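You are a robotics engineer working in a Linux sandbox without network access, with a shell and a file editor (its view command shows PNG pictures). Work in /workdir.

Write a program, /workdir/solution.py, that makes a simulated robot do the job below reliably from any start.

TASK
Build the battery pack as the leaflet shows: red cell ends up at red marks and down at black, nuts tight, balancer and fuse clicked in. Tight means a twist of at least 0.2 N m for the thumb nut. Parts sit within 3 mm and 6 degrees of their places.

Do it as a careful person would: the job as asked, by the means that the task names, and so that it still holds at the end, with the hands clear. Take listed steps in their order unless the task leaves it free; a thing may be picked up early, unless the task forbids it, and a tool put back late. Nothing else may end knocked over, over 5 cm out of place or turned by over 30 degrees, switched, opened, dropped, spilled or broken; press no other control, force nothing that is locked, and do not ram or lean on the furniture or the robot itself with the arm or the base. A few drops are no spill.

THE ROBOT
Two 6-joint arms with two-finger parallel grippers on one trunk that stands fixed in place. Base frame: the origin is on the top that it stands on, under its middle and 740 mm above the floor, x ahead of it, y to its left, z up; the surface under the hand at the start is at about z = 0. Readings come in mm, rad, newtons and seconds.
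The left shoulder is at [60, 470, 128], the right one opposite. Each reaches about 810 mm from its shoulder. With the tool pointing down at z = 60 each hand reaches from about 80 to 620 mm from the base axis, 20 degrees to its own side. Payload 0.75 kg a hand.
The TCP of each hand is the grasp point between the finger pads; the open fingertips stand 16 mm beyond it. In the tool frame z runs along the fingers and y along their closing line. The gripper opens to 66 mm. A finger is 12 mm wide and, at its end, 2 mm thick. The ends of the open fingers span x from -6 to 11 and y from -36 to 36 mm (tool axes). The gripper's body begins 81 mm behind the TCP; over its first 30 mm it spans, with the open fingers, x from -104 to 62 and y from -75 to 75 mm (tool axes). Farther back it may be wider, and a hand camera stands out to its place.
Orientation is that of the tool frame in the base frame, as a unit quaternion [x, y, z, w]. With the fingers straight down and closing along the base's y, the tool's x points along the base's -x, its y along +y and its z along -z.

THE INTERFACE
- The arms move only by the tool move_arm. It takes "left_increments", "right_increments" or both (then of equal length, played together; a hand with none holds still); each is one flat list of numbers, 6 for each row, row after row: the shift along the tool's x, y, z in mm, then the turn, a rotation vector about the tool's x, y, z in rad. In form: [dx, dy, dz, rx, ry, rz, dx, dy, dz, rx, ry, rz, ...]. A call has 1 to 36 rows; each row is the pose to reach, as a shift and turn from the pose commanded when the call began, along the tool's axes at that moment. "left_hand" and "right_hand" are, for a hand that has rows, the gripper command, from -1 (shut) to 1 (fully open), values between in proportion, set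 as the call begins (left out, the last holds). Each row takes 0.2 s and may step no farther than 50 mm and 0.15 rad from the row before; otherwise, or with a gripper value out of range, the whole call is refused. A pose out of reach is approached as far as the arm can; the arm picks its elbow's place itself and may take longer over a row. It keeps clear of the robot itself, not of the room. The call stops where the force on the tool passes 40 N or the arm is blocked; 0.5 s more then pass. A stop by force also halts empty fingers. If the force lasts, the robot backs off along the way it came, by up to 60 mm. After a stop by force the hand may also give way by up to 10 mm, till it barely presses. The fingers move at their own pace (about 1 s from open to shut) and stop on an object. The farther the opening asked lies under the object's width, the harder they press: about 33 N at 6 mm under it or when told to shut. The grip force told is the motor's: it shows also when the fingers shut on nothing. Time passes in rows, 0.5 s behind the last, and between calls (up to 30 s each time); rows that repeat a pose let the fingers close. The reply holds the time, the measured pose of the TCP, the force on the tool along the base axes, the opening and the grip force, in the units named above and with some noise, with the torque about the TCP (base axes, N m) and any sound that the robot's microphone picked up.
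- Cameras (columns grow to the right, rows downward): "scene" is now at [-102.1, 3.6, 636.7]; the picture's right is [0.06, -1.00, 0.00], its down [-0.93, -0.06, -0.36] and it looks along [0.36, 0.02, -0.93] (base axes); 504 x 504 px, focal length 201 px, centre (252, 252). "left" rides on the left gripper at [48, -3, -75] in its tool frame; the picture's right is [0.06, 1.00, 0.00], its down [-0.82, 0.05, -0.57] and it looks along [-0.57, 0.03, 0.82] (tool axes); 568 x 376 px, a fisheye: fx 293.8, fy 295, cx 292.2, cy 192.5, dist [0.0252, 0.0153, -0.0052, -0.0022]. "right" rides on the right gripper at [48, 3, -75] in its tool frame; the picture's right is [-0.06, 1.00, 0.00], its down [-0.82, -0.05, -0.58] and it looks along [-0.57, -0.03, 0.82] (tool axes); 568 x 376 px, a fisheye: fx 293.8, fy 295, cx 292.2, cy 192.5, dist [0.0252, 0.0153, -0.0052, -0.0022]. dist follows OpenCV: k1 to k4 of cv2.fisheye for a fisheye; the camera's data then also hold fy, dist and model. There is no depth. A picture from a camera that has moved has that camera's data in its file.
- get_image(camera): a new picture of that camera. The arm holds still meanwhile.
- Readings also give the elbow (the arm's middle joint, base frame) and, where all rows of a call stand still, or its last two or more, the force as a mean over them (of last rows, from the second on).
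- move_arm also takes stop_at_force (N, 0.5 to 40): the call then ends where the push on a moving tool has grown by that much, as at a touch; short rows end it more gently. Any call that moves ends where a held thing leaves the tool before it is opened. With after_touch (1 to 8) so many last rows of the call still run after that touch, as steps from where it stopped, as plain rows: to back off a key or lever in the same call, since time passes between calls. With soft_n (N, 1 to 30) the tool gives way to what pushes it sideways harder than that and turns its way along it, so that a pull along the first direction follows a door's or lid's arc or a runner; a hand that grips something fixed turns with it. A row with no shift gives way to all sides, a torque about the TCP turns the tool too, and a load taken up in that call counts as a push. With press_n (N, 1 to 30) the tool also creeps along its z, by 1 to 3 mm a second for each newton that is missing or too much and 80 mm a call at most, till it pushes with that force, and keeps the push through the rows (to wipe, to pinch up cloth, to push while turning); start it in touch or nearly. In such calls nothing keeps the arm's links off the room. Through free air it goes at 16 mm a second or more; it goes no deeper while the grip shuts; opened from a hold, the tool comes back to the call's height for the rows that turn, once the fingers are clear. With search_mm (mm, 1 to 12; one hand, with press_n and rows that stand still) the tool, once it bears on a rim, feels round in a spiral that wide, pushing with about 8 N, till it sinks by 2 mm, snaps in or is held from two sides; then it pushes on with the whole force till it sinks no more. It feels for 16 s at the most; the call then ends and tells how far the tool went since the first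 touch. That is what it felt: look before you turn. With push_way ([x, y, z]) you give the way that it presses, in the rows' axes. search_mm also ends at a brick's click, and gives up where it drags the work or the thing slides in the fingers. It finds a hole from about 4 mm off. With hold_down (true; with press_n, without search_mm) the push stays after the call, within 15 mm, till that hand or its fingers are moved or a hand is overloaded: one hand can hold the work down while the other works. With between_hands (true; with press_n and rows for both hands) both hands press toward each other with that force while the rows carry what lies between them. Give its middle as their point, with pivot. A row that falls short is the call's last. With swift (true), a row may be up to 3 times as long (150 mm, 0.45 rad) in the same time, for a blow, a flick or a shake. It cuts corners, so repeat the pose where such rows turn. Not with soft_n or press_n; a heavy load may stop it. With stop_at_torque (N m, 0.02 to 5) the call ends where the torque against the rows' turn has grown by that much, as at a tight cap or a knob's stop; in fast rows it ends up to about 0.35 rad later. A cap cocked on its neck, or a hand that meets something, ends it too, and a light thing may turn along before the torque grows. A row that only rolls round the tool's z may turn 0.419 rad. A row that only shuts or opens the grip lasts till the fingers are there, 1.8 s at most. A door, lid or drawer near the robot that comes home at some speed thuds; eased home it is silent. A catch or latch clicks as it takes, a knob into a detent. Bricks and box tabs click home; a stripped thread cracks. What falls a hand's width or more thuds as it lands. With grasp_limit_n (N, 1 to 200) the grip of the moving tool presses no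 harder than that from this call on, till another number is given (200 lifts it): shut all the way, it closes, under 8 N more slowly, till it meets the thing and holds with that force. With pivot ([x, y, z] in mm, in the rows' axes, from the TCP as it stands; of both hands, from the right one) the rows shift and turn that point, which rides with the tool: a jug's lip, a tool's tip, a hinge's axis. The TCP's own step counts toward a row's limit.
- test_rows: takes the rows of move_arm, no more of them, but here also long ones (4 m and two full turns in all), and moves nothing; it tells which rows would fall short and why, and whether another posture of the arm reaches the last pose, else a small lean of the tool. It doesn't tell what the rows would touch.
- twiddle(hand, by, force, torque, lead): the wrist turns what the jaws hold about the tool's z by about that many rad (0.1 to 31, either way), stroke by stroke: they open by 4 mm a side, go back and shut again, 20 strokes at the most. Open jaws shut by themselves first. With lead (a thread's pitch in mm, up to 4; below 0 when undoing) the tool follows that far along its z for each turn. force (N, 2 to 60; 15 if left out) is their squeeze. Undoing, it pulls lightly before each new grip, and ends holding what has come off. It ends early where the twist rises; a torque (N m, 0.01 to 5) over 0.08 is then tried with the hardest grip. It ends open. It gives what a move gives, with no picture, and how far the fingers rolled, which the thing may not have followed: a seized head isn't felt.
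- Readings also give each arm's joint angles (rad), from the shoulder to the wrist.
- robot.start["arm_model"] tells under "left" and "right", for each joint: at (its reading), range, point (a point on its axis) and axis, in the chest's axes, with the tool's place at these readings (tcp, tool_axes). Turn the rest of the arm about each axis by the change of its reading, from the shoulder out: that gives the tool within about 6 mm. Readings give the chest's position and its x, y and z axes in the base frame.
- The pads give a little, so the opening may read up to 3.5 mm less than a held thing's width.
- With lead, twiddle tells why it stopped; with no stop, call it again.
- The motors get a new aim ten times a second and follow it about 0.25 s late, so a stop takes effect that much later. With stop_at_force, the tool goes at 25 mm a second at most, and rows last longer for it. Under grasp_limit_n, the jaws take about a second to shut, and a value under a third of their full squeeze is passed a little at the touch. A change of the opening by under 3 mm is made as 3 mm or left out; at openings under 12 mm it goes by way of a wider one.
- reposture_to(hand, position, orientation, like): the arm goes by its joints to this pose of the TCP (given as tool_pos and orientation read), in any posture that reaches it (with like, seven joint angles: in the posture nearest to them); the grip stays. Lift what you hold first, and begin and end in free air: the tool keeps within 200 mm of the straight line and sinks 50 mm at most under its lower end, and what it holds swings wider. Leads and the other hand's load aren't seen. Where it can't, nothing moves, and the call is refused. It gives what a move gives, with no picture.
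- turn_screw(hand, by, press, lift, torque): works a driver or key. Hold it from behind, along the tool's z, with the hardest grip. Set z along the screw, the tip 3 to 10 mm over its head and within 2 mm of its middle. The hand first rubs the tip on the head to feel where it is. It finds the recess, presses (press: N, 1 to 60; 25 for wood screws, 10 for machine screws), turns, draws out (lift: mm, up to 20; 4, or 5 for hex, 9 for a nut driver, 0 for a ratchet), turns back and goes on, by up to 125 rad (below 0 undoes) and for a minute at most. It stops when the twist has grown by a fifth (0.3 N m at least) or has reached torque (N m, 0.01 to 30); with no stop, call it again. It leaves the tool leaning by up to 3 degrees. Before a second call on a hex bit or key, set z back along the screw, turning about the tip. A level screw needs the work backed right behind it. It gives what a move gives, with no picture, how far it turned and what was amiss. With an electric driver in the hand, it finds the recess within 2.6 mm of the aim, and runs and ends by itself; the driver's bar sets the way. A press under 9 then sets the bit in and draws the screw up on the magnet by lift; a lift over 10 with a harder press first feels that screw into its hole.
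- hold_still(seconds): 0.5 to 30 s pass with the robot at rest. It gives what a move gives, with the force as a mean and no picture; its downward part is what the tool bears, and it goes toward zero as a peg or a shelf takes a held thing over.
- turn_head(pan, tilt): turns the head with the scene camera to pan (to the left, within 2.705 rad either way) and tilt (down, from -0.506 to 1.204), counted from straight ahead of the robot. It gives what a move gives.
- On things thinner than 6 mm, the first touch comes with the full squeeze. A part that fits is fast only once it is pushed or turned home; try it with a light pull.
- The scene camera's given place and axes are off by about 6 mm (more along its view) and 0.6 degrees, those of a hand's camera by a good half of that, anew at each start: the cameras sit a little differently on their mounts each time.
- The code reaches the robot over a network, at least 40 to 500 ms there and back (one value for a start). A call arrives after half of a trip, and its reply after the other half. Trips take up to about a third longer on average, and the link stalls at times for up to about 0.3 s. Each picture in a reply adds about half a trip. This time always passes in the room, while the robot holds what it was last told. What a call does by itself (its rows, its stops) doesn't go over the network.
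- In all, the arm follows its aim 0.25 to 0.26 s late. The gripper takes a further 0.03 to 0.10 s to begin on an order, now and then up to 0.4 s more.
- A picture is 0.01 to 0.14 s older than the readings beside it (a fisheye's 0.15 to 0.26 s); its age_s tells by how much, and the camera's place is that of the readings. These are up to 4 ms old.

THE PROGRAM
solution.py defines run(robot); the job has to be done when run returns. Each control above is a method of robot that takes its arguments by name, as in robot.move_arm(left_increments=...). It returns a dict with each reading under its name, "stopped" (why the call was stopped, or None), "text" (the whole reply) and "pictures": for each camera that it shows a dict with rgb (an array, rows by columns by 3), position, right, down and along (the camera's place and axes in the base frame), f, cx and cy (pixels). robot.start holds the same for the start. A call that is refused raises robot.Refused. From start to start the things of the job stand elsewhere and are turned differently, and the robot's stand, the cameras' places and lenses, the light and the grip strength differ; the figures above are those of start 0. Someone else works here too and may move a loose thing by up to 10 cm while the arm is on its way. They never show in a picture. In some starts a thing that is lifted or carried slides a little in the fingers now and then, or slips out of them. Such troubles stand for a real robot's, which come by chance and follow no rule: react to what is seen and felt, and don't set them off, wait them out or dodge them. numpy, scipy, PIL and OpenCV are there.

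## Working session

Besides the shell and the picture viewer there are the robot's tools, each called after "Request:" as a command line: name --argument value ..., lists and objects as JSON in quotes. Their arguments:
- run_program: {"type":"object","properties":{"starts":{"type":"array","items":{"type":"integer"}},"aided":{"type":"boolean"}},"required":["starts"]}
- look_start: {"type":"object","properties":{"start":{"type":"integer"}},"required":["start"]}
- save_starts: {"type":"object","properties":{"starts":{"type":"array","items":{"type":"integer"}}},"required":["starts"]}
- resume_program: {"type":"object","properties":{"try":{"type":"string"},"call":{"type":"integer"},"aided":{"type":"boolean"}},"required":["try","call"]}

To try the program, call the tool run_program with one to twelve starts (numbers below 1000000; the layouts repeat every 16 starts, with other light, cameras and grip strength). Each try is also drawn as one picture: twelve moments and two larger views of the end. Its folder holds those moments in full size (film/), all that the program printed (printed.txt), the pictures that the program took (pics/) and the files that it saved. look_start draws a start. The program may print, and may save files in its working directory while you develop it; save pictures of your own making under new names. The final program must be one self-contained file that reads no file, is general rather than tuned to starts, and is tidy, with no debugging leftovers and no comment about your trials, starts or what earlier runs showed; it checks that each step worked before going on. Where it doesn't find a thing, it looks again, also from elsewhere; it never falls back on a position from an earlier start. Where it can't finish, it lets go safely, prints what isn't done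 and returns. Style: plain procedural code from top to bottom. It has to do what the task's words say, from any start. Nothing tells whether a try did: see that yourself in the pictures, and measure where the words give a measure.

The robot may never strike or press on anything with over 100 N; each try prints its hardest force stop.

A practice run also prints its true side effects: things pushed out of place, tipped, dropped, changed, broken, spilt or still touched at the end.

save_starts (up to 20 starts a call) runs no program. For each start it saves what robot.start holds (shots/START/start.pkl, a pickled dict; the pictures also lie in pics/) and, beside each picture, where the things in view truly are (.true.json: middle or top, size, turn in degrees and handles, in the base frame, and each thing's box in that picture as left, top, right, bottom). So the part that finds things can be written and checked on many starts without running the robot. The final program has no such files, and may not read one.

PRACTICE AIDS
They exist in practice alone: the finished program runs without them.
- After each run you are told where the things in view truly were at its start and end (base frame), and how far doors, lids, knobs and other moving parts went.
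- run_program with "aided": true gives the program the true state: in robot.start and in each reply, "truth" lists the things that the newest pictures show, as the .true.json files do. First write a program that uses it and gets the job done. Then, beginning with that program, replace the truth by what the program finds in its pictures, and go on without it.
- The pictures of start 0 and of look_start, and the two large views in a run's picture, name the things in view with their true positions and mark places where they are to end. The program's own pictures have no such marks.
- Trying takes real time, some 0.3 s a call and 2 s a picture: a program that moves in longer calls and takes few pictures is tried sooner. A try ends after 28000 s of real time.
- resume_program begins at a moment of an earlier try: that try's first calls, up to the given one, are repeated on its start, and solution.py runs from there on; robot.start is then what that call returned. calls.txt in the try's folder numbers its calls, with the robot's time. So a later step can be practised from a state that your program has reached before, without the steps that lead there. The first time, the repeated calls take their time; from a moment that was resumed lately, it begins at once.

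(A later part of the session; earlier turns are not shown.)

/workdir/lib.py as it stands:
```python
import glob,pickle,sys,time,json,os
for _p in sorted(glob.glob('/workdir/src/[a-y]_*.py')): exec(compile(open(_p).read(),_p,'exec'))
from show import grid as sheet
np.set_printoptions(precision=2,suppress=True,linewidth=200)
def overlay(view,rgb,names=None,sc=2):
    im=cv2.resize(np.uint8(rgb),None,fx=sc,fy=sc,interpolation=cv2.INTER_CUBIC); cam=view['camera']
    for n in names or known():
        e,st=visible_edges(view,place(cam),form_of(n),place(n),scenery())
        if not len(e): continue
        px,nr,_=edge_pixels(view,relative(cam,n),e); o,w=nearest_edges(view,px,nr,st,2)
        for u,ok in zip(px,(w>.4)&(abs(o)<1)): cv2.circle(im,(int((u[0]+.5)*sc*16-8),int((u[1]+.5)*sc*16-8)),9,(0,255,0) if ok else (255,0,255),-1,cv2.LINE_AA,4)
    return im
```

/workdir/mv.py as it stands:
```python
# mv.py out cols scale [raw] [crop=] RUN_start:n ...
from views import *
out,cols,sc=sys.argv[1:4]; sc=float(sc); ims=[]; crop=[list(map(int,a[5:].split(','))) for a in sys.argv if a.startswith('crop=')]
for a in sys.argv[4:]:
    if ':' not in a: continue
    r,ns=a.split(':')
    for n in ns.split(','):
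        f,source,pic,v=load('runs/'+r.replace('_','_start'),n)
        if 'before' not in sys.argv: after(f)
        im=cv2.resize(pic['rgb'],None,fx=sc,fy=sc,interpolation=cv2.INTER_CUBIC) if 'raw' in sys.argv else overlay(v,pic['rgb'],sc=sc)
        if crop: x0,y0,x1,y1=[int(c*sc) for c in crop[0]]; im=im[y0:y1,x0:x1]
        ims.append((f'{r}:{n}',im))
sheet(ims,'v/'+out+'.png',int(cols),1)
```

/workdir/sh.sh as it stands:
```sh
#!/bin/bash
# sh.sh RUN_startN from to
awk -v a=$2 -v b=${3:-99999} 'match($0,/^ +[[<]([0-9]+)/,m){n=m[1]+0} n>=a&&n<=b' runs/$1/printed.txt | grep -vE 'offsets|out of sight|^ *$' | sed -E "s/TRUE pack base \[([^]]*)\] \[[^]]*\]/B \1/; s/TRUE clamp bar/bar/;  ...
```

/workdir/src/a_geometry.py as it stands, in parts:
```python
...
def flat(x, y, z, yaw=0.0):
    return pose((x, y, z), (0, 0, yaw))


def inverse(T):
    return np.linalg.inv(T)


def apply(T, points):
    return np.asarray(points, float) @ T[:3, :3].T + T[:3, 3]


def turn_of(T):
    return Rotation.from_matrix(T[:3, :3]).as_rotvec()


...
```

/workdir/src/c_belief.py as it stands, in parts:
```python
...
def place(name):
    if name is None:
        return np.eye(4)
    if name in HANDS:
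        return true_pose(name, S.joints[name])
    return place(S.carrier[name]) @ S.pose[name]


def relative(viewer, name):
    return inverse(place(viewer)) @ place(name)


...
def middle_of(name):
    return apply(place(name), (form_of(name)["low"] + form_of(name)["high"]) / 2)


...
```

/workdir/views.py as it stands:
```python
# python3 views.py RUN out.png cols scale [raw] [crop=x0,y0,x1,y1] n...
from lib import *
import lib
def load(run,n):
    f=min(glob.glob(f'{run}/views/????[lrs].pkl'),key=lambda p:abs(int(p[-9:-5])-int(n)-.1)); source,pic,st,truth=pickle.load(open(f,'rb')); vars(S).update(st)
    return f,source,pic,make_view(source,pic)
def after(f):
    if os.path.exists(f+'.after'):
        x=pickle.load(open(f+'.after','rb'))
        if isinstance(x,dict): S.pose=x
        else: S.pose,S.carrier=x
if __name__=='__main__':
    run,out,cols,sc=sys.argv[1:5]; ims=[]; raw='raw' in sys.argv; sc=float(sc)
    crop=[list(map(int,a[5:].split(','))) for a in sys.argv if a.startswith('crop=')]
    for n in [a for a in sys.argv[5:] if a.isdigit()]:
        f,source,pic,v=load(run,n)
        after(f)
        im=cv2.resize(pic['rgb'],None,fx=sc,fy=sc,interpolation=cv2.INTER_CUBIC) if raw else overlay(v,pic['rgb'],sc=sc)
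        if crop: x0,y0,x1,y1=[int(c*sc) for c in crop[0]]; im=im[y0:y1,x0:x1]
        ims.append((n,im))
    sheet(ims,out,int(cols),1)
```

View /workdir/v/a.png

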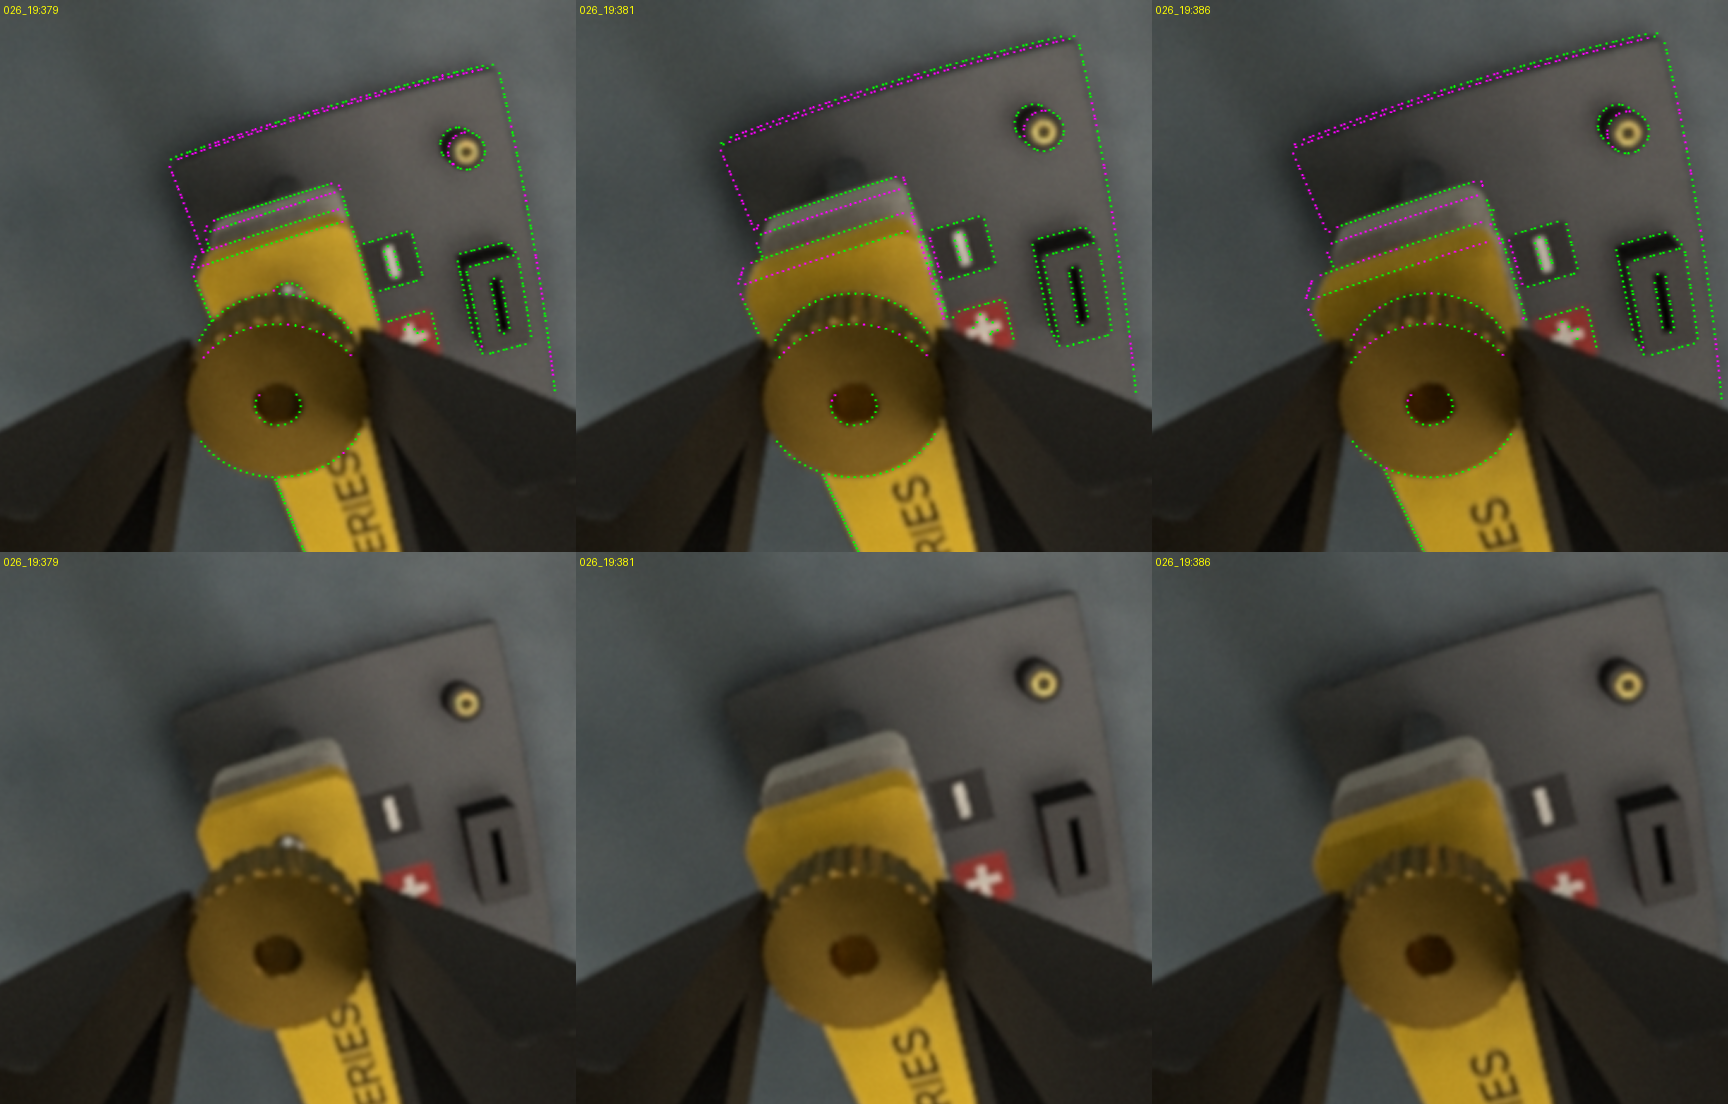

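```bash
cd /workdir; for s in 16 20 24 25; do echo == $s; n=$(awk '/^--- 12/{f=1} f' runs/026_start$s/printed.txt | grep -m1 "0.45" | sed -E 's/^ *\[([0-9]+).*/\1/'); W=130 ./sh.sh 026_start$s $((n-2)) | grep -v "frame:" | sed '/missed/q'; done
```

```text
== 16
 [395] r r2 t=736.7 p=[231.4, -69.9, 137.2] F=[0.8, 2.5, 2.8] gap=24.1 
 <396> base: 0.75 step [ 0.4 0.1 0. 0. -0. -0. ] 
 <396> bar: 0.77 step [ 0. 0. 0. -0. -0. 0.] 
 <396> nut 2: 0.75 step [-0. 0.1 -0. -0.1 -0.2 0.1] 
 [397] r r10 {tq: 0.45} t=740.6 p=[232.6, -66.3, 136] F=[1.4, 5.9, 1.2] gap=24.1 
TURN nut 2 lim 0.45 stop False twist 0.12 count 114.56
 [398] r r2 {h: 0.272} t=741.9 p=[231.6, -69, 135.1] F=[1.6, 4.7, 1.5] gap=42.1 
 [399] r r2 {h: 0.272} t=743 p=[231.5, -69.2, 134.9] F=[1.2, 3, 1.8] gap=42.1 
 [400] r r14 t=746.5 p=[231.6, -71.2, 134.7] F=[-1, 0.3, 0.6] gap=42.1 
 <401> base: 0.66 step [-2.3 12.8 3. 1.7 -0.3 -0.1] 
 <401> bar: 0.46 NOT SEEN step [ 0. -0. 0. 0. -0. -0.] 
HEIGHT 106 114.6
 [402] r r4 t=749.8 p=[229.9, -58.5, 137.8] F=[-2.6, -11.8, -3.2] gap=42.5 
 [403] r r1 t=750.7 p=[230.7, -58, 137.8] F=[-1.3, -6.8, -2.5] gap=42.5 
 [404] r r2 {h: -1.0} t=752.2 p=[238.8, -62.4, 137.7] F=[0.6, -9.1, -0.1] gap=21.6 
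 [405] r r14 {tq: 0.15} t=757 p=[237.1, -51.2, 136.7] F=[4.1, 3.7, -0.3] gap=16.2 
TURN nut 2 lim 0.15 stop False twist 0.13 count 113.69
 [406] r r2 {h: 0.272} t=758.5 p=[230.2, -53.3, 136.8] F=[2, 3.9, 1] gap=42.5 
 [407] r r14 t=762.1 p=[230.8, -57, 136.5] F=[0.7, 0.7, 0.6] gap=42.8 
 <408> base: 0.15 NOT SEEN step [ 0. 0. 0. 0. -0. 0.] 
 <408> bar: 0.01 NOT SEEN step [ 0. 0. 0. 0. -0. 0.] 
HEIGHT 110.25 113.7
 [409] r r1 t=764 p=[231.5, -56.6, 136.4] F=[0.2, -4.1, -1.2] gap=42.5 
 [410] r r2 {h: -1.0} t=765.5 p=[239.3, -61, 136.7] F=[4, -2.5, 0.4] gap=24.1 
 [411] r r14 {tq: 0.15} t=770.1 p=[237.4, -59, 135.7] F=[2.2, -4.7, 0.5] gap=23.8 
TURN nut 2 lim 0.15 stop False twist 0.01 count 112.80
 [412] r r2 {h: 0.272} t=771.4 p=[229.5, -56.5, 136.1] F=[-1.8, -5.7, -2.4] gap=41.8 
 [413] r r14 t=774.9 p=[230.8, -58.1, 136.7] F=[-0.4, -3.4, 0.1] gap=42.1 
 <414> base: 0.18 NOT SEEN step [-0. -0. 0. 0. -0. 0.] 
 <414> bar: 0.00 NOT SEEN step [ 0. 0. -0. -0. 0. -0.] 
HEIGHT 117.25 112.8
 [415] r r2 t=776.9 p=[232.8, -56.4, 138.5] F=[2.6, 2, -4.6] gap=42.1 
 [416] r r1 t=777.9 p=[233.1, -56.3, 138.9] F=[0.6, -1.6, -5.3] gap=42.1 
 [417] r r2 {h: -1.0} t=779.3 p=[240.3, -60.4, 139.2] F=[3.1, -4, -1.5] gap=23.4 
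 [418] r r14 {tq: 0.15} t=782.9 p=[234.7, -55.1, 139.6] F=[6.3, 5.7, 0.2] gap=22 
TURN nut 2 lim 0.15 stop False twist 0.05 count 114.12
 [419] r r2 {h: 0.272} t=784.3 p=[231.2, -55.2, 140.5] F=[-0.6, -2, -3.4] gap=41.8 
 [420] r r14 t=787.8 p=[230.9, -54.8, 142.1] F=[1.3, -0.9, -2.1] gap=42.1 
 <421> base: 0.55 step [ 1. -0.3 0.2 -0.3 -0.2 -0. ] 
 <421> bar: 0.05 NOT SEEN step [-0. 0. 0. -0. -0. 0.] 
HEIGHT 107.75 114.1
 [422] r r2 t=789.8 p=[230.8, -55.1, 140.1] F=[-3.3, -9.1, -2.1] gap=41.8 
 [423] r r1 t=790.7 p=[230.8, -55, 140] F=[-2.6, -7.6, -1.3] gap=41.8 
 [424] r r2 {h: -1.0} t=792.2 p=[238.5, -58.8, 140.3] F=[-2, -13.2, -0.5] gap=23 
 [425] r r14 {tq: 0.15} t=796.9 p=[229, -48.5, 140.1] F=[1, 3.9, 1.3] gap=0 stopped in row 14 (right hand): the held thing left th
Setback: the fingers slid off the nut 2
 [426] r r34 {h: 0.272} t=804.7 p=[233.1, -59.3, 186.3] F=[3.1, 7.9, -0.4] gap=42.1 
 <427> base: 0.80 step [ 3.4 -8. 0.1 -0.7 0.4 -0.3] 
 <427> bar: 0.66 step [ 0.1 0. -0.2 0. 0.1 0.1] 
 [428] r r5 t=808.4 p=[234, -60.7, 151.9] F=[-0.6, -0.4, 2.1] gap=42.1 
 <429> base: 0.85 step [-0.3 -0.4 -0.7 -0.1 0.2 -0.1] 
 <429> bar: 0.51 step [ 0.1 -0.1 0.1 0. 0. 0. ] 
 [430] r r3 t=810.8 p=[235.6, -61.3, 138.3] F=[-0.6, 2.1, 3.6] gap=42.1 
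 [431] r r2 {h: 0.272} t=811.9 p=[235.6, -61.5, 138] F=[0.8, 1.6, 3.8] gap=42.1 
 [432] r r7 t=814 p=[235.6, -62.9, 135] F=[-1.3, -1.7, 1.1] gap=42.1 
 <433> base: 0.67 step [ 2.9 2.1 11. 0.5 -1.7 0.4] 
 <433> bar: 0.01 NOT SEEN step [-0. -0. 0. 0. 0. 0.] 
HEIGHT 115.5 113.2
 [434] r r4 t=817.9 p=[235, -60.9, 147.8] F=[0, -0.3, -5.2] gap=42.1 
 [435] r r1 t=819 p=[235.1, -60.8, 149.8] F=[0.4, -1.1, -4.2] gap=42.1 
 [436] r r2 {h: -1.0} t=820.7 p=[235.1, -60.7, 151.2] F=[-0.2, -1.7, -3.9] gap=0 
Setback: the fingers missed the nut 2
== 20
 [395] r r2 t=758.2 p=[182.6, -104.1, 141.2] F=[0.5, 0, 2.6] gap=24.1 
 <396> base: 0.76 step [-0.2 -0.1 -0. -0. 0. 0. ] 
 <396> bar: 0.84 step [-0.1 -0. -0.1 0. -0. 0. ] 
 <396> nut 1: 0.80 step [-0.1 0. 0.1 0.2 0.2 -0. ] 
 [397] r r10 {tq: 0.45} t=762.1 p=[182.8, -103.9, 139.8] F=[-1.5, -1.6, 1] gap=24.4 
TURN nut 1 lim 0.45 stop False twist 0.13 count 114.56
 [398] r r2 {h: 0.272} t=763.5 p=[182.5, -104.2, 139.7] F=[-0.5, -1.5, 1] gap=42.2 
 [399] r r2 {h: 0.272} t=764.6 p=[182.5, -104.3, 139.5] F=[-0.4, -0.7, 1.3] gap=42.2 
 [400] r r14 t=768.2 p=[182, -104.4, 138.3] F=[1.9, 2.1, 1.8] gap=42.2 
 <401> base: 0.68 step [-0.2 -1.5 3. -0.2 0.2 0.2] 
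 <401> bar: 0.88 step [-0.2 -0.4 1.4 0.1 -0.4 -0.1] 
HEIGHT 111.5 114.6
 [402] r r2 t=770.9 p=[183.8, -104, 143.9] F=[-3.9, -8.1, -1.9] gap=42.2 
 [403] r r1 t=771.8 p=[183, -103.7, 144.1] F=[-3.3, -7.7, -2] gap=42.2 
 [404] r r2 {h: -1.0} t=773.4 p=[183, -102.4, 144.1] F=[-3.5, -7.5, 0.6] gap=24.8 
 [405] r r14 {tq: 0.15} t=776.9 p=[182.9, -102.4, 143.6] F=[-1.7, -3.3, 0.4] gap=24.8 
TURN nut 1 lim 0.15 stop False twist 0.00 count 113.67
 [406] r r2 {h: 0.272} t=778.3 p=[183.9, -102.2, 143.7] F=[-0.9, -1, 0] gap=41.8 
 [407] r r14 t=781.9 p=[184.9, -102.7, 143.9] F=[-1.7, -2.3, -1] gap=41.8 
 <408> base: 0.67 step [ 0.6 0.2 0.3 -0. -0.1 0. ] 
 <408> bar: 0.83 step [ 0.1 -0.1 1. 0. -0.1 -0. ] 
HEIGHT 111.5 113.7
 [409] r r1 t=783.6 p=[185.2, -102.8, 144] F=[-2.4, -5.9, -1] gap=41.8 
 [410] r r2 {h: -1.0} t=785.1 p=[183.9, -101.6, 144.1] F=[-2.1, -2.8, 0.1] gap=24.4 
 [411] r r14 {tq: 0.15} t=788.7 p=[182.7, -101.2, 143.5] F=[-2.2, -4, 0.6] gap=24.1 
TURN nut 1 lim 0.15 stop False twist -0.01 count 112.79
 [412] r r2 {h: 0.272} t=790 p=[183.9, -101.8, 143.7] F=[-2.5, -4.4, -1.7] gap=42.2 
 [413] r r14 t=793.6 p=[184.8, -101.9, 143.6] F=[-1, -1.4, -0.6] gap=42.2 
 <414> base: 0.67 step [ 0.4 0.1 -0.1 -0. -0.1 -0. ] 
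 <414> bar: 0.86 step [ 0.1 -0.1 0.3 0.1 -0.1 -0. ] 
HEIGHT 110 112.8
 [415] r r1 t=795.4 p=[185.2, -101.2, 143.7] F=[0.3, 2.1, 0] gap=42.2 
 [416] r r2 {h: -1.0} t=796.9 p=[183.9, -101.5, 143.8] F=[-2, -1.9, -0.2] gap=24.1 
 [417] r r14 {tq: 0.15} t=800.5 p=[182.9, -101.3, 143.5] F=[-2.4, -3.3, 0.1] gap=24.1 
TURN nut 1 lim 0.15 stop False twist -0.02 count 111.91
 [418] r r2 {h: 0.272} t=802 p=[184, -101.2, 143.9] F=[-1.7, -1.7, -0.6] gap=42.2 
 [419] r r14 t=805.6 p=[185.1, -102.3, 143.8] F=[-1.4, -1.8, -1.1] gap=42.2 
 <420> base: 0.68 step [ 0.2 -0.1 -0.2 -0.1 -0. 0. ] 
 <420> bar: 0.85 step [ 0.2 -0.1 0.2 0. -0. -0.1] 
HEIGHT 109.5 111.9
 [421] r r1 t=807.7 p=[185, -102.6, 144] F=[-1, -4.7, -2.3] gap=42.2 
 [422] r r2 {h: -1.0} t=809.4 p=[184.5, -101.6, 145] F=[-0.8, -1.1, 0.4] gap=0 
Setback: the fingers missed the nut 1
== 24
 [412] r r2 t=765.6 p=[243.9, -124.3, 138.6] F=[-0.8, -1.5, 2.4] gap=24.3 
 <413> base: 0.80 step [-0.1 0. 0. 0. 0. 0. ] 
 <413> bar: 0.89 step [-0. 0.1 -0.1 -0. 0.1 0. ] 
 <413> nut 2: 0.81 step [ 0. 0.1 -0. 0.1 0. 0. ] 
 [414] r r10 {tq: 0.45} t=769.2 p=[245.1, -124.5, 136.6] F=[1.3, 0.5, 0.5] gap=24.3 
TURN nut 2 lim 0.45 stop False twist 0.12 count 114.55
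 [415] r r2 {h: 0.272} t=770.7 p=[244.1, -124.1, 136.5] F=[-0.6, -2, 1] gap=42.1 
 [416] r r2 {h: 0.272} t=771.8 p=[244, -124.1, 136.5] F=[-1.4, -2, -0.6] gap=42.1 
 [417] r r14 t=775.3 p=[244, -123.8, 136.3] F=[1.1, 1.8, 0.5] gap=42.1 
 <418> base: 0.61 step [ 1.9 0.1 6.5 0.5 0.5 -0.3] 
 <418> bar: 0.72 step [-0.1 0.2 0.8 -0. -0.2 -0. ] 
HEIGHT 112.5 114.5
 [419] r r3 t=778.4 p=[248.5, -123.4, 146.2] F=[-4.7, -6.9, -3.1] gap=42.1 
 [420] r r1 t=779.3 p=[248.1, -123.5, 145.9] F=[-5.4, -6.8, -2] gap=42.1 
 [421] r r2 {h: -1.0} t=780.8 p=[249.1, -123.9, 146.2] F=[-4.8, -6.8, -1.3] gap=0 
Setback: the fingers missed the nut 2
== 25
 [391] r r2 t=735.2 p=[235.1, -92.5, 134.4] F=[-0.4, -0.3, 3.2] gap=24.4 
 <392> base: 0.89 step [-0.2 0.3 0.3 0. 0. -0. ] 
 <392> bar: 0.83 step [-0.1 0.1 -0.3 0. 0. 0. ] 
 <392> nut 2: 0.72 step [ 0.8 0.1 -0.1 0.4 -2.6 -0. ] 
 [393] r r9 {tq: 0.45} t=739.1 p=[235.9, -90.7, 133.8] F=[2.2, 1.3, 0.7] gap=24.2 
TURN nut 2 lim 0.45 stop False twist 0.10 count 114.58
 [394] r r2 {h: 0.272} t=740.4 p=[235.3, -91.7, 133.3] F=[0.6, 2.5, 2.7] gap=42.2 
 [395] r r2 {h: 0.272} t=741.5 p=[235.2, -91.8, 133.1] F=[1, 1.2, 2.9] gap=42.2 
 [396] r r14 t=745 p=[234.1, -93.1, 131.7] F=[2.6, 3, 1.6] gap=42.2 
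 <397> base: 0.62 step [ 0.8 -2.2 4. -0.2 0.1 0. ] 
 <397> bar: 0.86 step [ 0. 0.2 0.4 -0.1 -0.2 0.1] 
HEIGHT 111.75 114.6
 [398] r r3 t=747.7 p=[238.8, -93.4, 140.2] F=[-3.7, -8.6, -1.9] gap=42.2 
 [399] r r1 t=748.6 p=[239.2, -93.6, 139.7] F=[-4.8, -8, -1.9] gap=42.2 
 [400] r r2 {h: -1.0} t=750.1 p=[236.2, -91.4, 140.1] F=[-4.4, -5.9, 0.8] gap=24.7 
 [401] r r14 {tq: 0.15} t=753.5 p=[236.2, -91.5, 139.2] F=[-4.3, -5.5, 0.6] gap=24.7 
TURN nut 2 lim 0.15 stop False twist -0.04 count 113.70
 [402] r r2 {h: 0.272} t=754.8 p=[239.9, -93.5, 139.5] F=[-4.2, -8.9, -2.1] gap=41.8 
 [403] r r14 t=758.3 p=[241.3, -93.5, 139.7] F=[-2, -4.2, -1.6] gap=41.8 
 <404> base: 0.48 NOT SEEN step [-0. -0. -0. -0. -0. -0.] 
 <404> bar: 0.38 NOT SEEN step [-0. 0. 0. 0. -0. 0.] 
HEIGHT 112.25 113.7
 [405] r r2 t=760.1 p=[239, -93.1, 138] F=[1.5, -1.2, 2] gap=41.8 
 [406] r r1 t=761 p=[238.1, -92.6, 137.3] F=[1.8, -0.6, 2.6] gap=41.8 
 [407] r r2 {h: -1.0} t=762.4 p=[235.7, -91.5, 137.3] F=[-1.3, 0.9, 3.1] gap=24.5 
 [408] r r14 {tq: 0.15} t=766.3 p=[236, -91.5, 136.6] F=[-0.6, -1.4, -0.8] gap=24.2 
TURN nut 2 lim 0.15 stop False twist 0.04 count 112.82
 [409] r r2 {h: 0.272} t=767.6 p=[236.3, -92.4, 136.5] F=[0.1, -0.8, 0.3] gap=42.2 
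 [410] r r14 t=771.1 p=[236.2, -92.9, 135.2] F=[1.2, 5.3, 3.6] gap=42.2 
 <411> base: 0.56 step [ 0.5 0.7 0.3 0. -0.1 -0. ] 
 <411> bar: 0.73 step [ 0.4 0. -0.1 -0.1 -0. -0.1] 
HEIGHT 111.5 112.8
 [412] r r2 t=773 p=[239.4, -91.9, 138.9] F=[-1.2, 0, -4.3] gap=42.2 
 [413] r r1 t=773.8 p=[239.8, -91.6, 139.8] F=[0.3, 2.7, -3.5] gap=42.2 
 [414] r r2 {h: -1.0} t=775.5 p=[239.6, -91.4, 141.3] F=[-0.8, -1.1, -3.9] gap=0 
Setback: the fingers missed the nut 2
```

```bash
cd /workdir; python3 mv.py a 3 1 026_24:418 026_20:401,420 026_25:397 026_16:401,433
```

```text
(no output)
```

View /workdir/v/a.png

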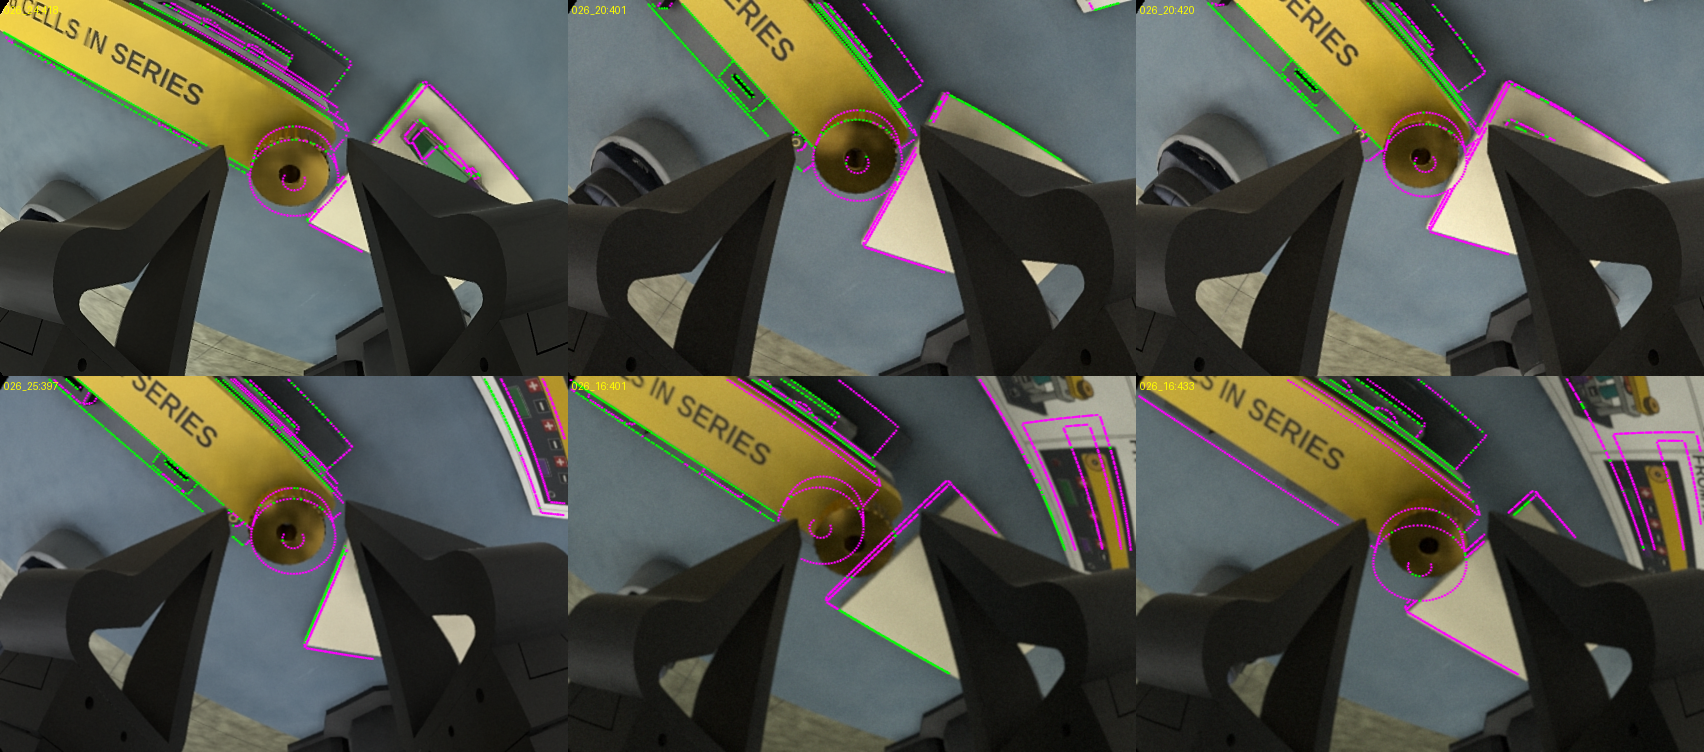

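```bash
cd /workdir; cat > t12.py <<'E'
import pickle,glob,re,sys,numpy as np
np.set_printoptions(precision=1,suppress=True)
run=sys.argv[1]
for d in sorted(glob.glob(f'runs/{run}_start*')):
    txt=open(d+'/printed.txt').read()
    for m in re.finditer(r"\[(\d+)\] move (\w) r(\d+) \{'stop_at_torque': 0.45\}.*F=(\[.*?\])",txt):
        n=int(m[1]); fs=sorted(glob.glob(d+'/views/*.pkl'))
        before=[f for f in fs if int(f.split('/')[-1][:4])<n][-1]; after=[f for f in fs if int(f.split('/')[-1][:4])>n][0]
        out=f"{d[-2:]} {n} {m[2]} r{m[3]} {m[4]}"
        for f in (before,after):
            tr=pickle.load(open(f,'rb'))[3]
            b=[t for t in tr if t['name']=='pack base']
            if not b: out+=' nobase'; continue
            b=b[0]; a=np.radians(b['yaw']+90); R=np.array([[np.cos(a),-np.sin(a)],[np.sin(a),np.cos(a)]])
            for t in tr:
                if t['name']=='thumb nut':
                    p=R.T@(np.array(t['centre'][:2])-b['centre'][:2])
                    if abs(p[1]-(108 if m[2]=='l' else -108))<25 and abs(p[0]-22)<25: out+=f" | {p-(22,108*np.sign(p[1]))} z{t['foot_top_z']} tilt {t['tilt']}"
        print(out)
E
python3 t12.py 026; python3 -c "
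import pickle
tr=pickle.load(open('/workdir/runs/026_start19/views/0386r.pkl','rb'))[3]; print(tr[0])"
```

```text
16 338 l r10 [1.3, -1.2, 6.6] | [-0.2 -0.7] z[116.0, 131.0] tilt 2 | [-0.2  0.3] z[115.0, 129.0] tilt 0
16 397 r r10 [1.4, 5.9, 1.2] | [ 0.2 -1.8] z[117.0, 132.0] tilt 1 | [0.2 0.2] z[115.0, 129.0] tilt 0
17 315 l r10 [-1.7, 0.7, 3.7] | [-0.5 -0. ] z[116.0, 130.0] tilt 1 | [0.4 0.4] z[115.0, 129.0] tilt 0
17 375 r r10 [-1.0, -0.7, 0.4] | [ 1.6 -1.5] z[118.0, 133.0] tilt 1 | [-0.1 -0. ] z[115.0, 129.0] tilt 0
19 327 l r10 [0.0, 0.6, 1.7] | [ 0.7 -0.6] z[115.0, 129.0] tilt 0 | [ 0.7 -0.6] z[114.0, 128.0] tilt 0
19 387 r r9 [1.1, -3.3, 1.1] | [-1.5 -0.6] z[118.0, 133.0] tilt 2 | [-0.2  7.5] z[103.0, 135.0] tilt 38
20 337 l r10 [1.9, -8.1, -0.3] | [ 0.3 -0.9] z[115.0, 129.0] tilt 0 | [ 0.3 -0.9] z[115.0, 129.0] tilt 0
20 397 r r10 [-1.5, -1.6, 1.0] | [-0.6 -1.1] z[116.0, 130.0] tilt 1 | [-0.7 -0.1] z[114.0, 128.0] tilt 0
22 343 l r9 [1.3, -1.5, -1.4] | [1.4 0.4] z[117.0, 132.0] tilt 2 | [1.4 0.4] z[115.0, 129.0] tilt 0
22 414 r r10 [-4.3, -17.6, -2.8] | [0.7 0. ] z[116.0, 131.0] tilt 1 | [-0.3 -0. ] z[115.0, 129.0] tilt 0
23 309 l r10 [-1.8, 0.2, 2.3] | [0.  0.9] z[115.0, 129.0] tilt 0 | [0.  0.9] z[114.0, 128.0] tilt 0
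23 370 r r10 [-2.4, -4.8, -5.3] | [-0.3  0.6] z[115.0, 129.0] tilt 0 | [-0.3  0.6] z[114.0, 128.0] tilt 0
24 352 l r9 [1.2, -3.8, -1.1] | [-1.3  0.1] z[117.0, 132.0] tilt 3 | [-1.3  0.1] z[115.0, 129.0] tilt 0
24 414 r r10 [1.3, 0.5, 0.5] | [-3.5 -0.6] z[116.0, 131.0] tilt 1 | [1.4 0.6] z[114.0, 128.0] tilt 0
25 325 l r10 [-3.9, 9.3, -2.4] | [ 0.2 -0.2] z[115.0, 129.0] tilt 0 | [ 0.2 -0.2] z[114.0, 128.0] tilt 0
25 393 r r9 [2.2, 1.3, 0.7] | [-0.2 -0.3] z[115.0, 129.0] tilt 0 | [-0.2 -0.3] z[114.0, 128.0] tilt 0
26 332 l r10 [-1.6, -1.6, 0.6] | [0. 1.] z[115.0, 131.0] tilt 2 | [0. 0.] z[115.0, 129.0] tilt 0
26 397 r r9 [0.1, -1.3, 2.4] | [-1.  2.] z[118.0, 133.0] tilt 2 | [0. 0.] z[115.0, 129.0] tilt 0
{'name': 'pack base', 'centre': [170.0, 107.0, 58.0], 'size': [260.0, 110.0, 116.0], 'yaw': -95.0, 'tilt': 0, 'foot_top_z': [0.0, 116.0]}
```

```bash
cd /workdir; n=$(grep -A1 -- "--- 14" runs/026_start26/printed.txt | tail -1 | sed -E 's/^ *[[<]([0-9]+).*/\1/'); echo $n; W=150 ./sh.sh 026_start26 $n $((n+42)) | grep -vE "frame:|bar:"; for s in 17 23; do awk '/^--- 14/{f=1} f' runs/026_start$s/printed.txt | grep -B3 -i "snap" | cut -c1-150; done
```

```text
901
 [901] l r21 t=1707.1 p=[221.5, 387, 199.6] F=[5, -2.2, 2.1] gap=42.4 
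 [902] r r20 {h: -0.090} t=1712 p=[296.8, -158.8, 104.8] F=[2, 1.4, 3.4] gap=30 
 <903> parts tray: 0.98 step [ 0.5 0.4 0.2 -0.1 -0.4 0.1] 
 <903> balancer: 1.00 step [-0.1 -0.3 0.2 -0.2 -0.5 -0.1] 
 [904] r r4 t=1714.5 p=[297.2, -159.3, 73.1] F=[1.3, 0.8, 3.6] gap=30 
 <905> parts tray: 0.97 step [ 0. -0.3 0.3 -0.1 0. 0. ] 
 <905> balancer: 0.93 step [-0.3 0.2 -0. 0.7 0.3 0. ] 
 [906] r r2 t=1716.2 p=[296, -158.4, 71.2] F=[6.3, 10.6, -1.3] gap=30 
 [907] r r4 t=1717.8 p=[295.9, -159.8, 54.4] F=[0, 1, 3.4] gap=30 
 [908] r r2 {h: -1.0} t=1719.3 p=[296.2, -159.6, 53.4] F=[1, 3, 4.9] gap=12.9 
 [909] r r5 t=1721.1 p=[295.1, -160.4, 77.2] F=[-0.8, 0.4, -6] gap=12.9 
 [910] r r36 t=1729.4 p=[190.4, 75.1, 167.4] F=[-4.5, -18.8, -5.7] gap=12.9 
 [911] r r7 t=1731.6 p=[183.3, 91.9, 91.8] F=[0.9, 8, 2.1] gap=12.9 
 <912> base: 0.86 step [-0.4 -0.7 -0.8 -0.1 0. -0. ] 
 <912> balancer: 0.67 step [ 0.3 0.1 -1.9 -1.3 -0.1 -0. ] 
 [913] r r3 t=1735.3 p=[185.6, 92.1, 82.6] F=[1.7, 2.3, 4.1] gap=12.9 
 <914> base: 0.91 step [ 0.6 -0.4 -0.1 -0. -0.1 0. ] 
 <914> balancer: 0.50 NOT SEEN step [ 0. 0. 0. 0. -0. 0.] 
 <914> balancer: 0.50 step [ 0. -0. -0.2 -0. -0.1 0.1] 
 [915] r r2 t=1738.1 p=[185.6, 92.9, 78.5] F=[1, 2.9, 4.2] gap=12.9 
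 [916] r r2 t=1739.2 p=[183.8, 92.1, 72.4] F=[2.1, 7.4, 2.3] gap=12.9 
 [917] r r4 t=1740.8 p=[182.3, 91.4, 68.3] F=[-0.6, -2.9, 2.2] gap=12.9 
 [918] r r4 t=1742.4 p=[182.3, 92.6, 64.5] F=[1.8, 10.6, 9.8] gap=12.9 
 [919] r r2 t=1743.5 p=[182.4, 92.3, 64.4] F=[1.9, 5.6, 13.1] gap=12.9 
 [920] r r2 t=1744.7 p=[182.4, 92.3, 64.3] F=[-3.3, -13.9, 10] gap=12.9 
 [921] r r2 t=1745.8 p=[182.4, 92.3, 64.2] F=[-2, -5.1, 17.5] gap=12.9 
 [922] r r2 t=1747 p=[183, 93.6, 64.2] F=[-1.4, -1.8, 20.9] gap=12.9 
 [923] r r2 t=1748.2 p=[182.8, 95.2, 63.9] F=[-2.4, -4.3, 22.1] gap=12.9 
 [924] r r2 t=1749.3 p=[183.8, 96.6, 56.5] F=[-0.4, 0, 19.2] gap=12.9 
 [925] r r2 t=1750.5 p=[183.8, 96.6, 56.4] F=[-0.1, 1.4, 20.8] gap=12.9 
 [926] r r2 t=1751.6 p=[183.8, 96.7, 56.3] F=[-2.4, -7.5, 22.2] gap=12.9 
 [927] r r2 t=1752.8 p=[183.9, 97, 56] F=[-2.1, -6.1, 26.1] gap=12.9 
 [928] r r2 t=1753.9 p=[183.6, 97.1, 56] F=[-3.5, -12.6, -1.4] gap=12.9 
 <929> base: 0.92 step [-0.1 0.3 -0. 0.1 0. -0.1] 
 <929> balancer: 0.60 step [ 0.2 1.4 0.7 2.1 -0.5 -0.5] 
 [930] r r4 t=1757 p=[184, 95.9, 73.7] F=[-0.1, -1.7, -5.8] gap=12.9 
 <931> base: 0.87 step [-0.1 -0.2 -0.1 -0. 0. 0. ] 
 <931> balancer: 0.50 NOT SEEN step [-0. 0. 0. 0. 0. -0.] 
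 <931> balancer: 0.49 step [ 0.3 0.1 -0.4 0. -0.2 -0.1] 
 [932] r r2 t=1759.8 p=[182.5, 92.6, 74.7] F=[3.4, 18.8, -0.7] gap=12.9 
 <933> base: 0.84 step [ 0. -0. -0.1 -0. 0. 0. ] 
 <933> balancer: 0.60 step [ 0.2 -0.2 0.5 -0.2 -0.3 -0. ] 
 [934] r r2 t=1761.7 p=[182.9, 92.2, 71.9] F=[5.6, 18.8, -0.5] gap=12.9 
 [935] r r2 t=1762.8 p=[183.1, 91.1, 73.9] F=[0.4, -3.5, -5.6] gap=12.9 
 [936] r r2 t=1764 p=[182.9, 92.3, 73.9] F=[-1.2, -0.5, 1.8] gap=12.9 
 [937] r r2 t=1765.1 p=[184, 91.5, 72.8] F=[-3.8, -9.9, 0.6] gap=12.9 
 [938] r r4 t=1766.7 p=[184.6, 92.1, 70.8] F=[-0.6, -1.2, 2.5] gap=12.9 
 [939] r r5 t=1768.5 p=[185.6, 93.6, 64] F=[3.3, 9, 10.6] gap=12.9 
 [940] r r2 t=1769.6 p=[185.6, 93.7, 64] F=[-0.1, -8.7, 9.3] gap=12.9 
 [941] r r2 t=1770.8 p=[185.8, 94.7, 64] F=[1.6, 4.9, 14.3] gap=12.9 
 [942] r r2 t=1771.9 p=[186.1, 95.6, 63.8] F=[2.2, 4.8, 17.1] gap=12.9 
 [943] r r2 t=1773.1 p=[186.3, 97.6, 63.6] F=[1.8, 3.5, 18.8] gap=12.9 
   [613] move l r4  t=1224.1 p=[216.6, 165.6, 64.3] F=[-3.0, -0.2, 9.3] gap=12.8  
   [614] move l r3  t=1225.6 p=[216.4, 165.3, 63.1] F=[-3.4, 1.0, 15.1] gap=12.8  
   [615] move l r2  t=1226.8 p=[216.4, 165.3, 62.6] F=[-1.9, 0.2, 16.8] gap=12.8  
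   [616] move l r2  t=1228.1 p=[216.3, 165.2, 58.9] F=[-3.6, 0.2, 18.0] gap=12.8  heard: snap
--
   [641] move r r2  t=1281.1 p=[166.7, 68.4, 47.5] F=[-0.4, -2.3, 15.9] gap=10.9  
   [642] move r r2  t=1282.3 p=[166.7, 68.5, 46.4] F=[0.1, -2.2, 18.0] gap=10.9  
   [643] move r r2  t=1283.5 p=[166.9, 68.2, 44.2] F=[0.5, -4.1, 19.2] gap=10.9  
   [644] move r r2  t=1284.8 p=[167.3, 69.6, 42.5] F=[0.0, -3.3, 20.7] gap=10.9  heard: snap
   [610] move r r2  t=1098.7 p=[158.7, 93.1, 62.8] F=[-0.2, 1.7, 15.2] gap=12.9  
   [611] move r r2  t=1099.7 p=[158.9, 92.8, 62.2] F=[-0.5, 1.0, 18.5] gap=12.9  
   [612] move r r2  t=1100.8 p=[158.9, 92.7, 61.9] F=[-2.1, -2.5, 21.0] gap=12.9  
   [613] move r r2  t=1101.8 p=[159.0, 92.9, 58.3] F=[-0.2, -4.1, 21.7] gap=12.9  heard: snap
--
   [654] move r r2  t=1158.5 p=[184.7, -12.5, 54.6] F=[-1.9, 0.9, 10.8] gap=10.8  
   [655] move r r2  t=1159.5 p=[184.8, -12.6, 53.8] F=[-0.4, 0.1, 14.6] gap=10.8  
   [656] move r r2  t=1160.6 p=[184.8, -12.5, 52.7] F=[-1.6, -0.5, 20.1] gap=10.8  
   [657] move r r2  t=1161.6 p=[184.4, -12.5, 49.1] F=[-1.5, -3.2, 19.8] gap=10.8  heard: snap
```

```bash
cd /workdir; python3 mv.py a 4 1.5 crop=140,0,440,300 026_26:905,912,914,929 026_22:$(awk '/^--- 14/{f=1} f' runs/026_start22/printed.txt | grep "balancer:" | sed -E 's/^ *<([0-9]+).*/\1/' | uniq | sed -n '2,5p' | paste -sd,); cat > tv.py <<'E'
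# tv.py RUN_start name truthname n,n,n : belief against truth in the base's frame
from views import *
r,name,tn,ns=sys.argv[1:5]
for n in ns.split(','):
    f,source,pic,v=load('runs/'+r.replace('_','_start'),n); after(f)
    tr=pickle.load(open(f,'rb'))[3]; b=[t for t in tr if t['name']=='pack base']
    me=apply(inverse(place('base')),middle_of(name)); out=f"{n} belief {me} tilt {np.degrees(turn_of(relative('base',name)))}"
    if b:
        B=flat(*b[0]['centre'][:2],0,np.radians(b[0]['yaw']+90))
        t=min((t for t in tr if t['name']==tn),key=lambda t:np.linalg.norm(apply(inverse(B),t['centre'])-me),default=None)
        if t: out+=f" true {apply(inverse(B),t['centre'])} yaw {t['yaw']-b[0]['yaw']} tilt {t['tilt']}"
    print(out)
E
cat views.py; python3 tv.py 026_26 balancer "balancer module" 912,914,929,931,933
```

```text
# python3 views.py RUN out.png cols scale [raw] [crop=x0,y0,x1,y1] n...
from lib import *
import lib
def load(run,n):
    f=min(glob.glob(f'{run}/views/????[lrs].pkl'),key=lambda p:abs(int(p[-9:-5])-int(n)-.1)); source,pic,st,truth=pickle.load(open(f,'rb')); vars(S).update(st)
    return f,source,pic,make_view(source,pic)
def after(f):
    if os.path.exists(f+'.after'):
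        x=pickle.load(open(f+'.after','rb'))
        if isinstance(x,dict): S.pose=x
        else: S.pose,S.carrier=x
if __name__=='__main__':
    run,out,cols,sc=sys.argv[1:5]; ims=[]; raw='raw' in sys.argv; sc=float(sc)
    crop=[list(map(int,a[5:].split(','))) for a in sys.argv if a.startswith('crop=')]
    for n in [a for a in sys.argv[5:] if a.isdigit()]:
        f,source,pic,v=load(run,n)
        after(f)
        im=cv2.resize(pic['rgb'],None,fx=sc,fy=sc,interpolation=cv2.INTER_CUBIC) if raw else overlay(v,pic['rgb'],sc=sc)
        if crop: x0,y0,x1,y1=[int(c*sc) for c in crop[0]]; im=im[y0:y1,x0:x1]
        ims.append((n,im))
    sheet(ims,out,int(cols),1)
912 belief [-35.56  55.31  66.52] tilt [  0.88  -1.34 179.9 ] true [-36.  55.  71.] yaw 180.0 tilt 1
914 belief [-33.45  55.98  57.39] tilt [   0.49    1.33 -179.84] true [-34.  56.  62.] yaw 180.0 tilt 1
929 belief [-35.73  60.78  31.87] tilt [ -0.16  -0.44 179.84] true [-36.  58.  38.] yaw 180.0 tilt 12
931 belief [-35.22  59.46  49.07] tilt [ -0.22   0.37 179.63] true [-35.  57.  56.] yaw 180.0 tilt 12
933 belief [-36.88  56.49  50.67] tilt [  -1.13    0.86 -179.88] true [-37.  54.  57.] yaw 180.0 tilt 12
```

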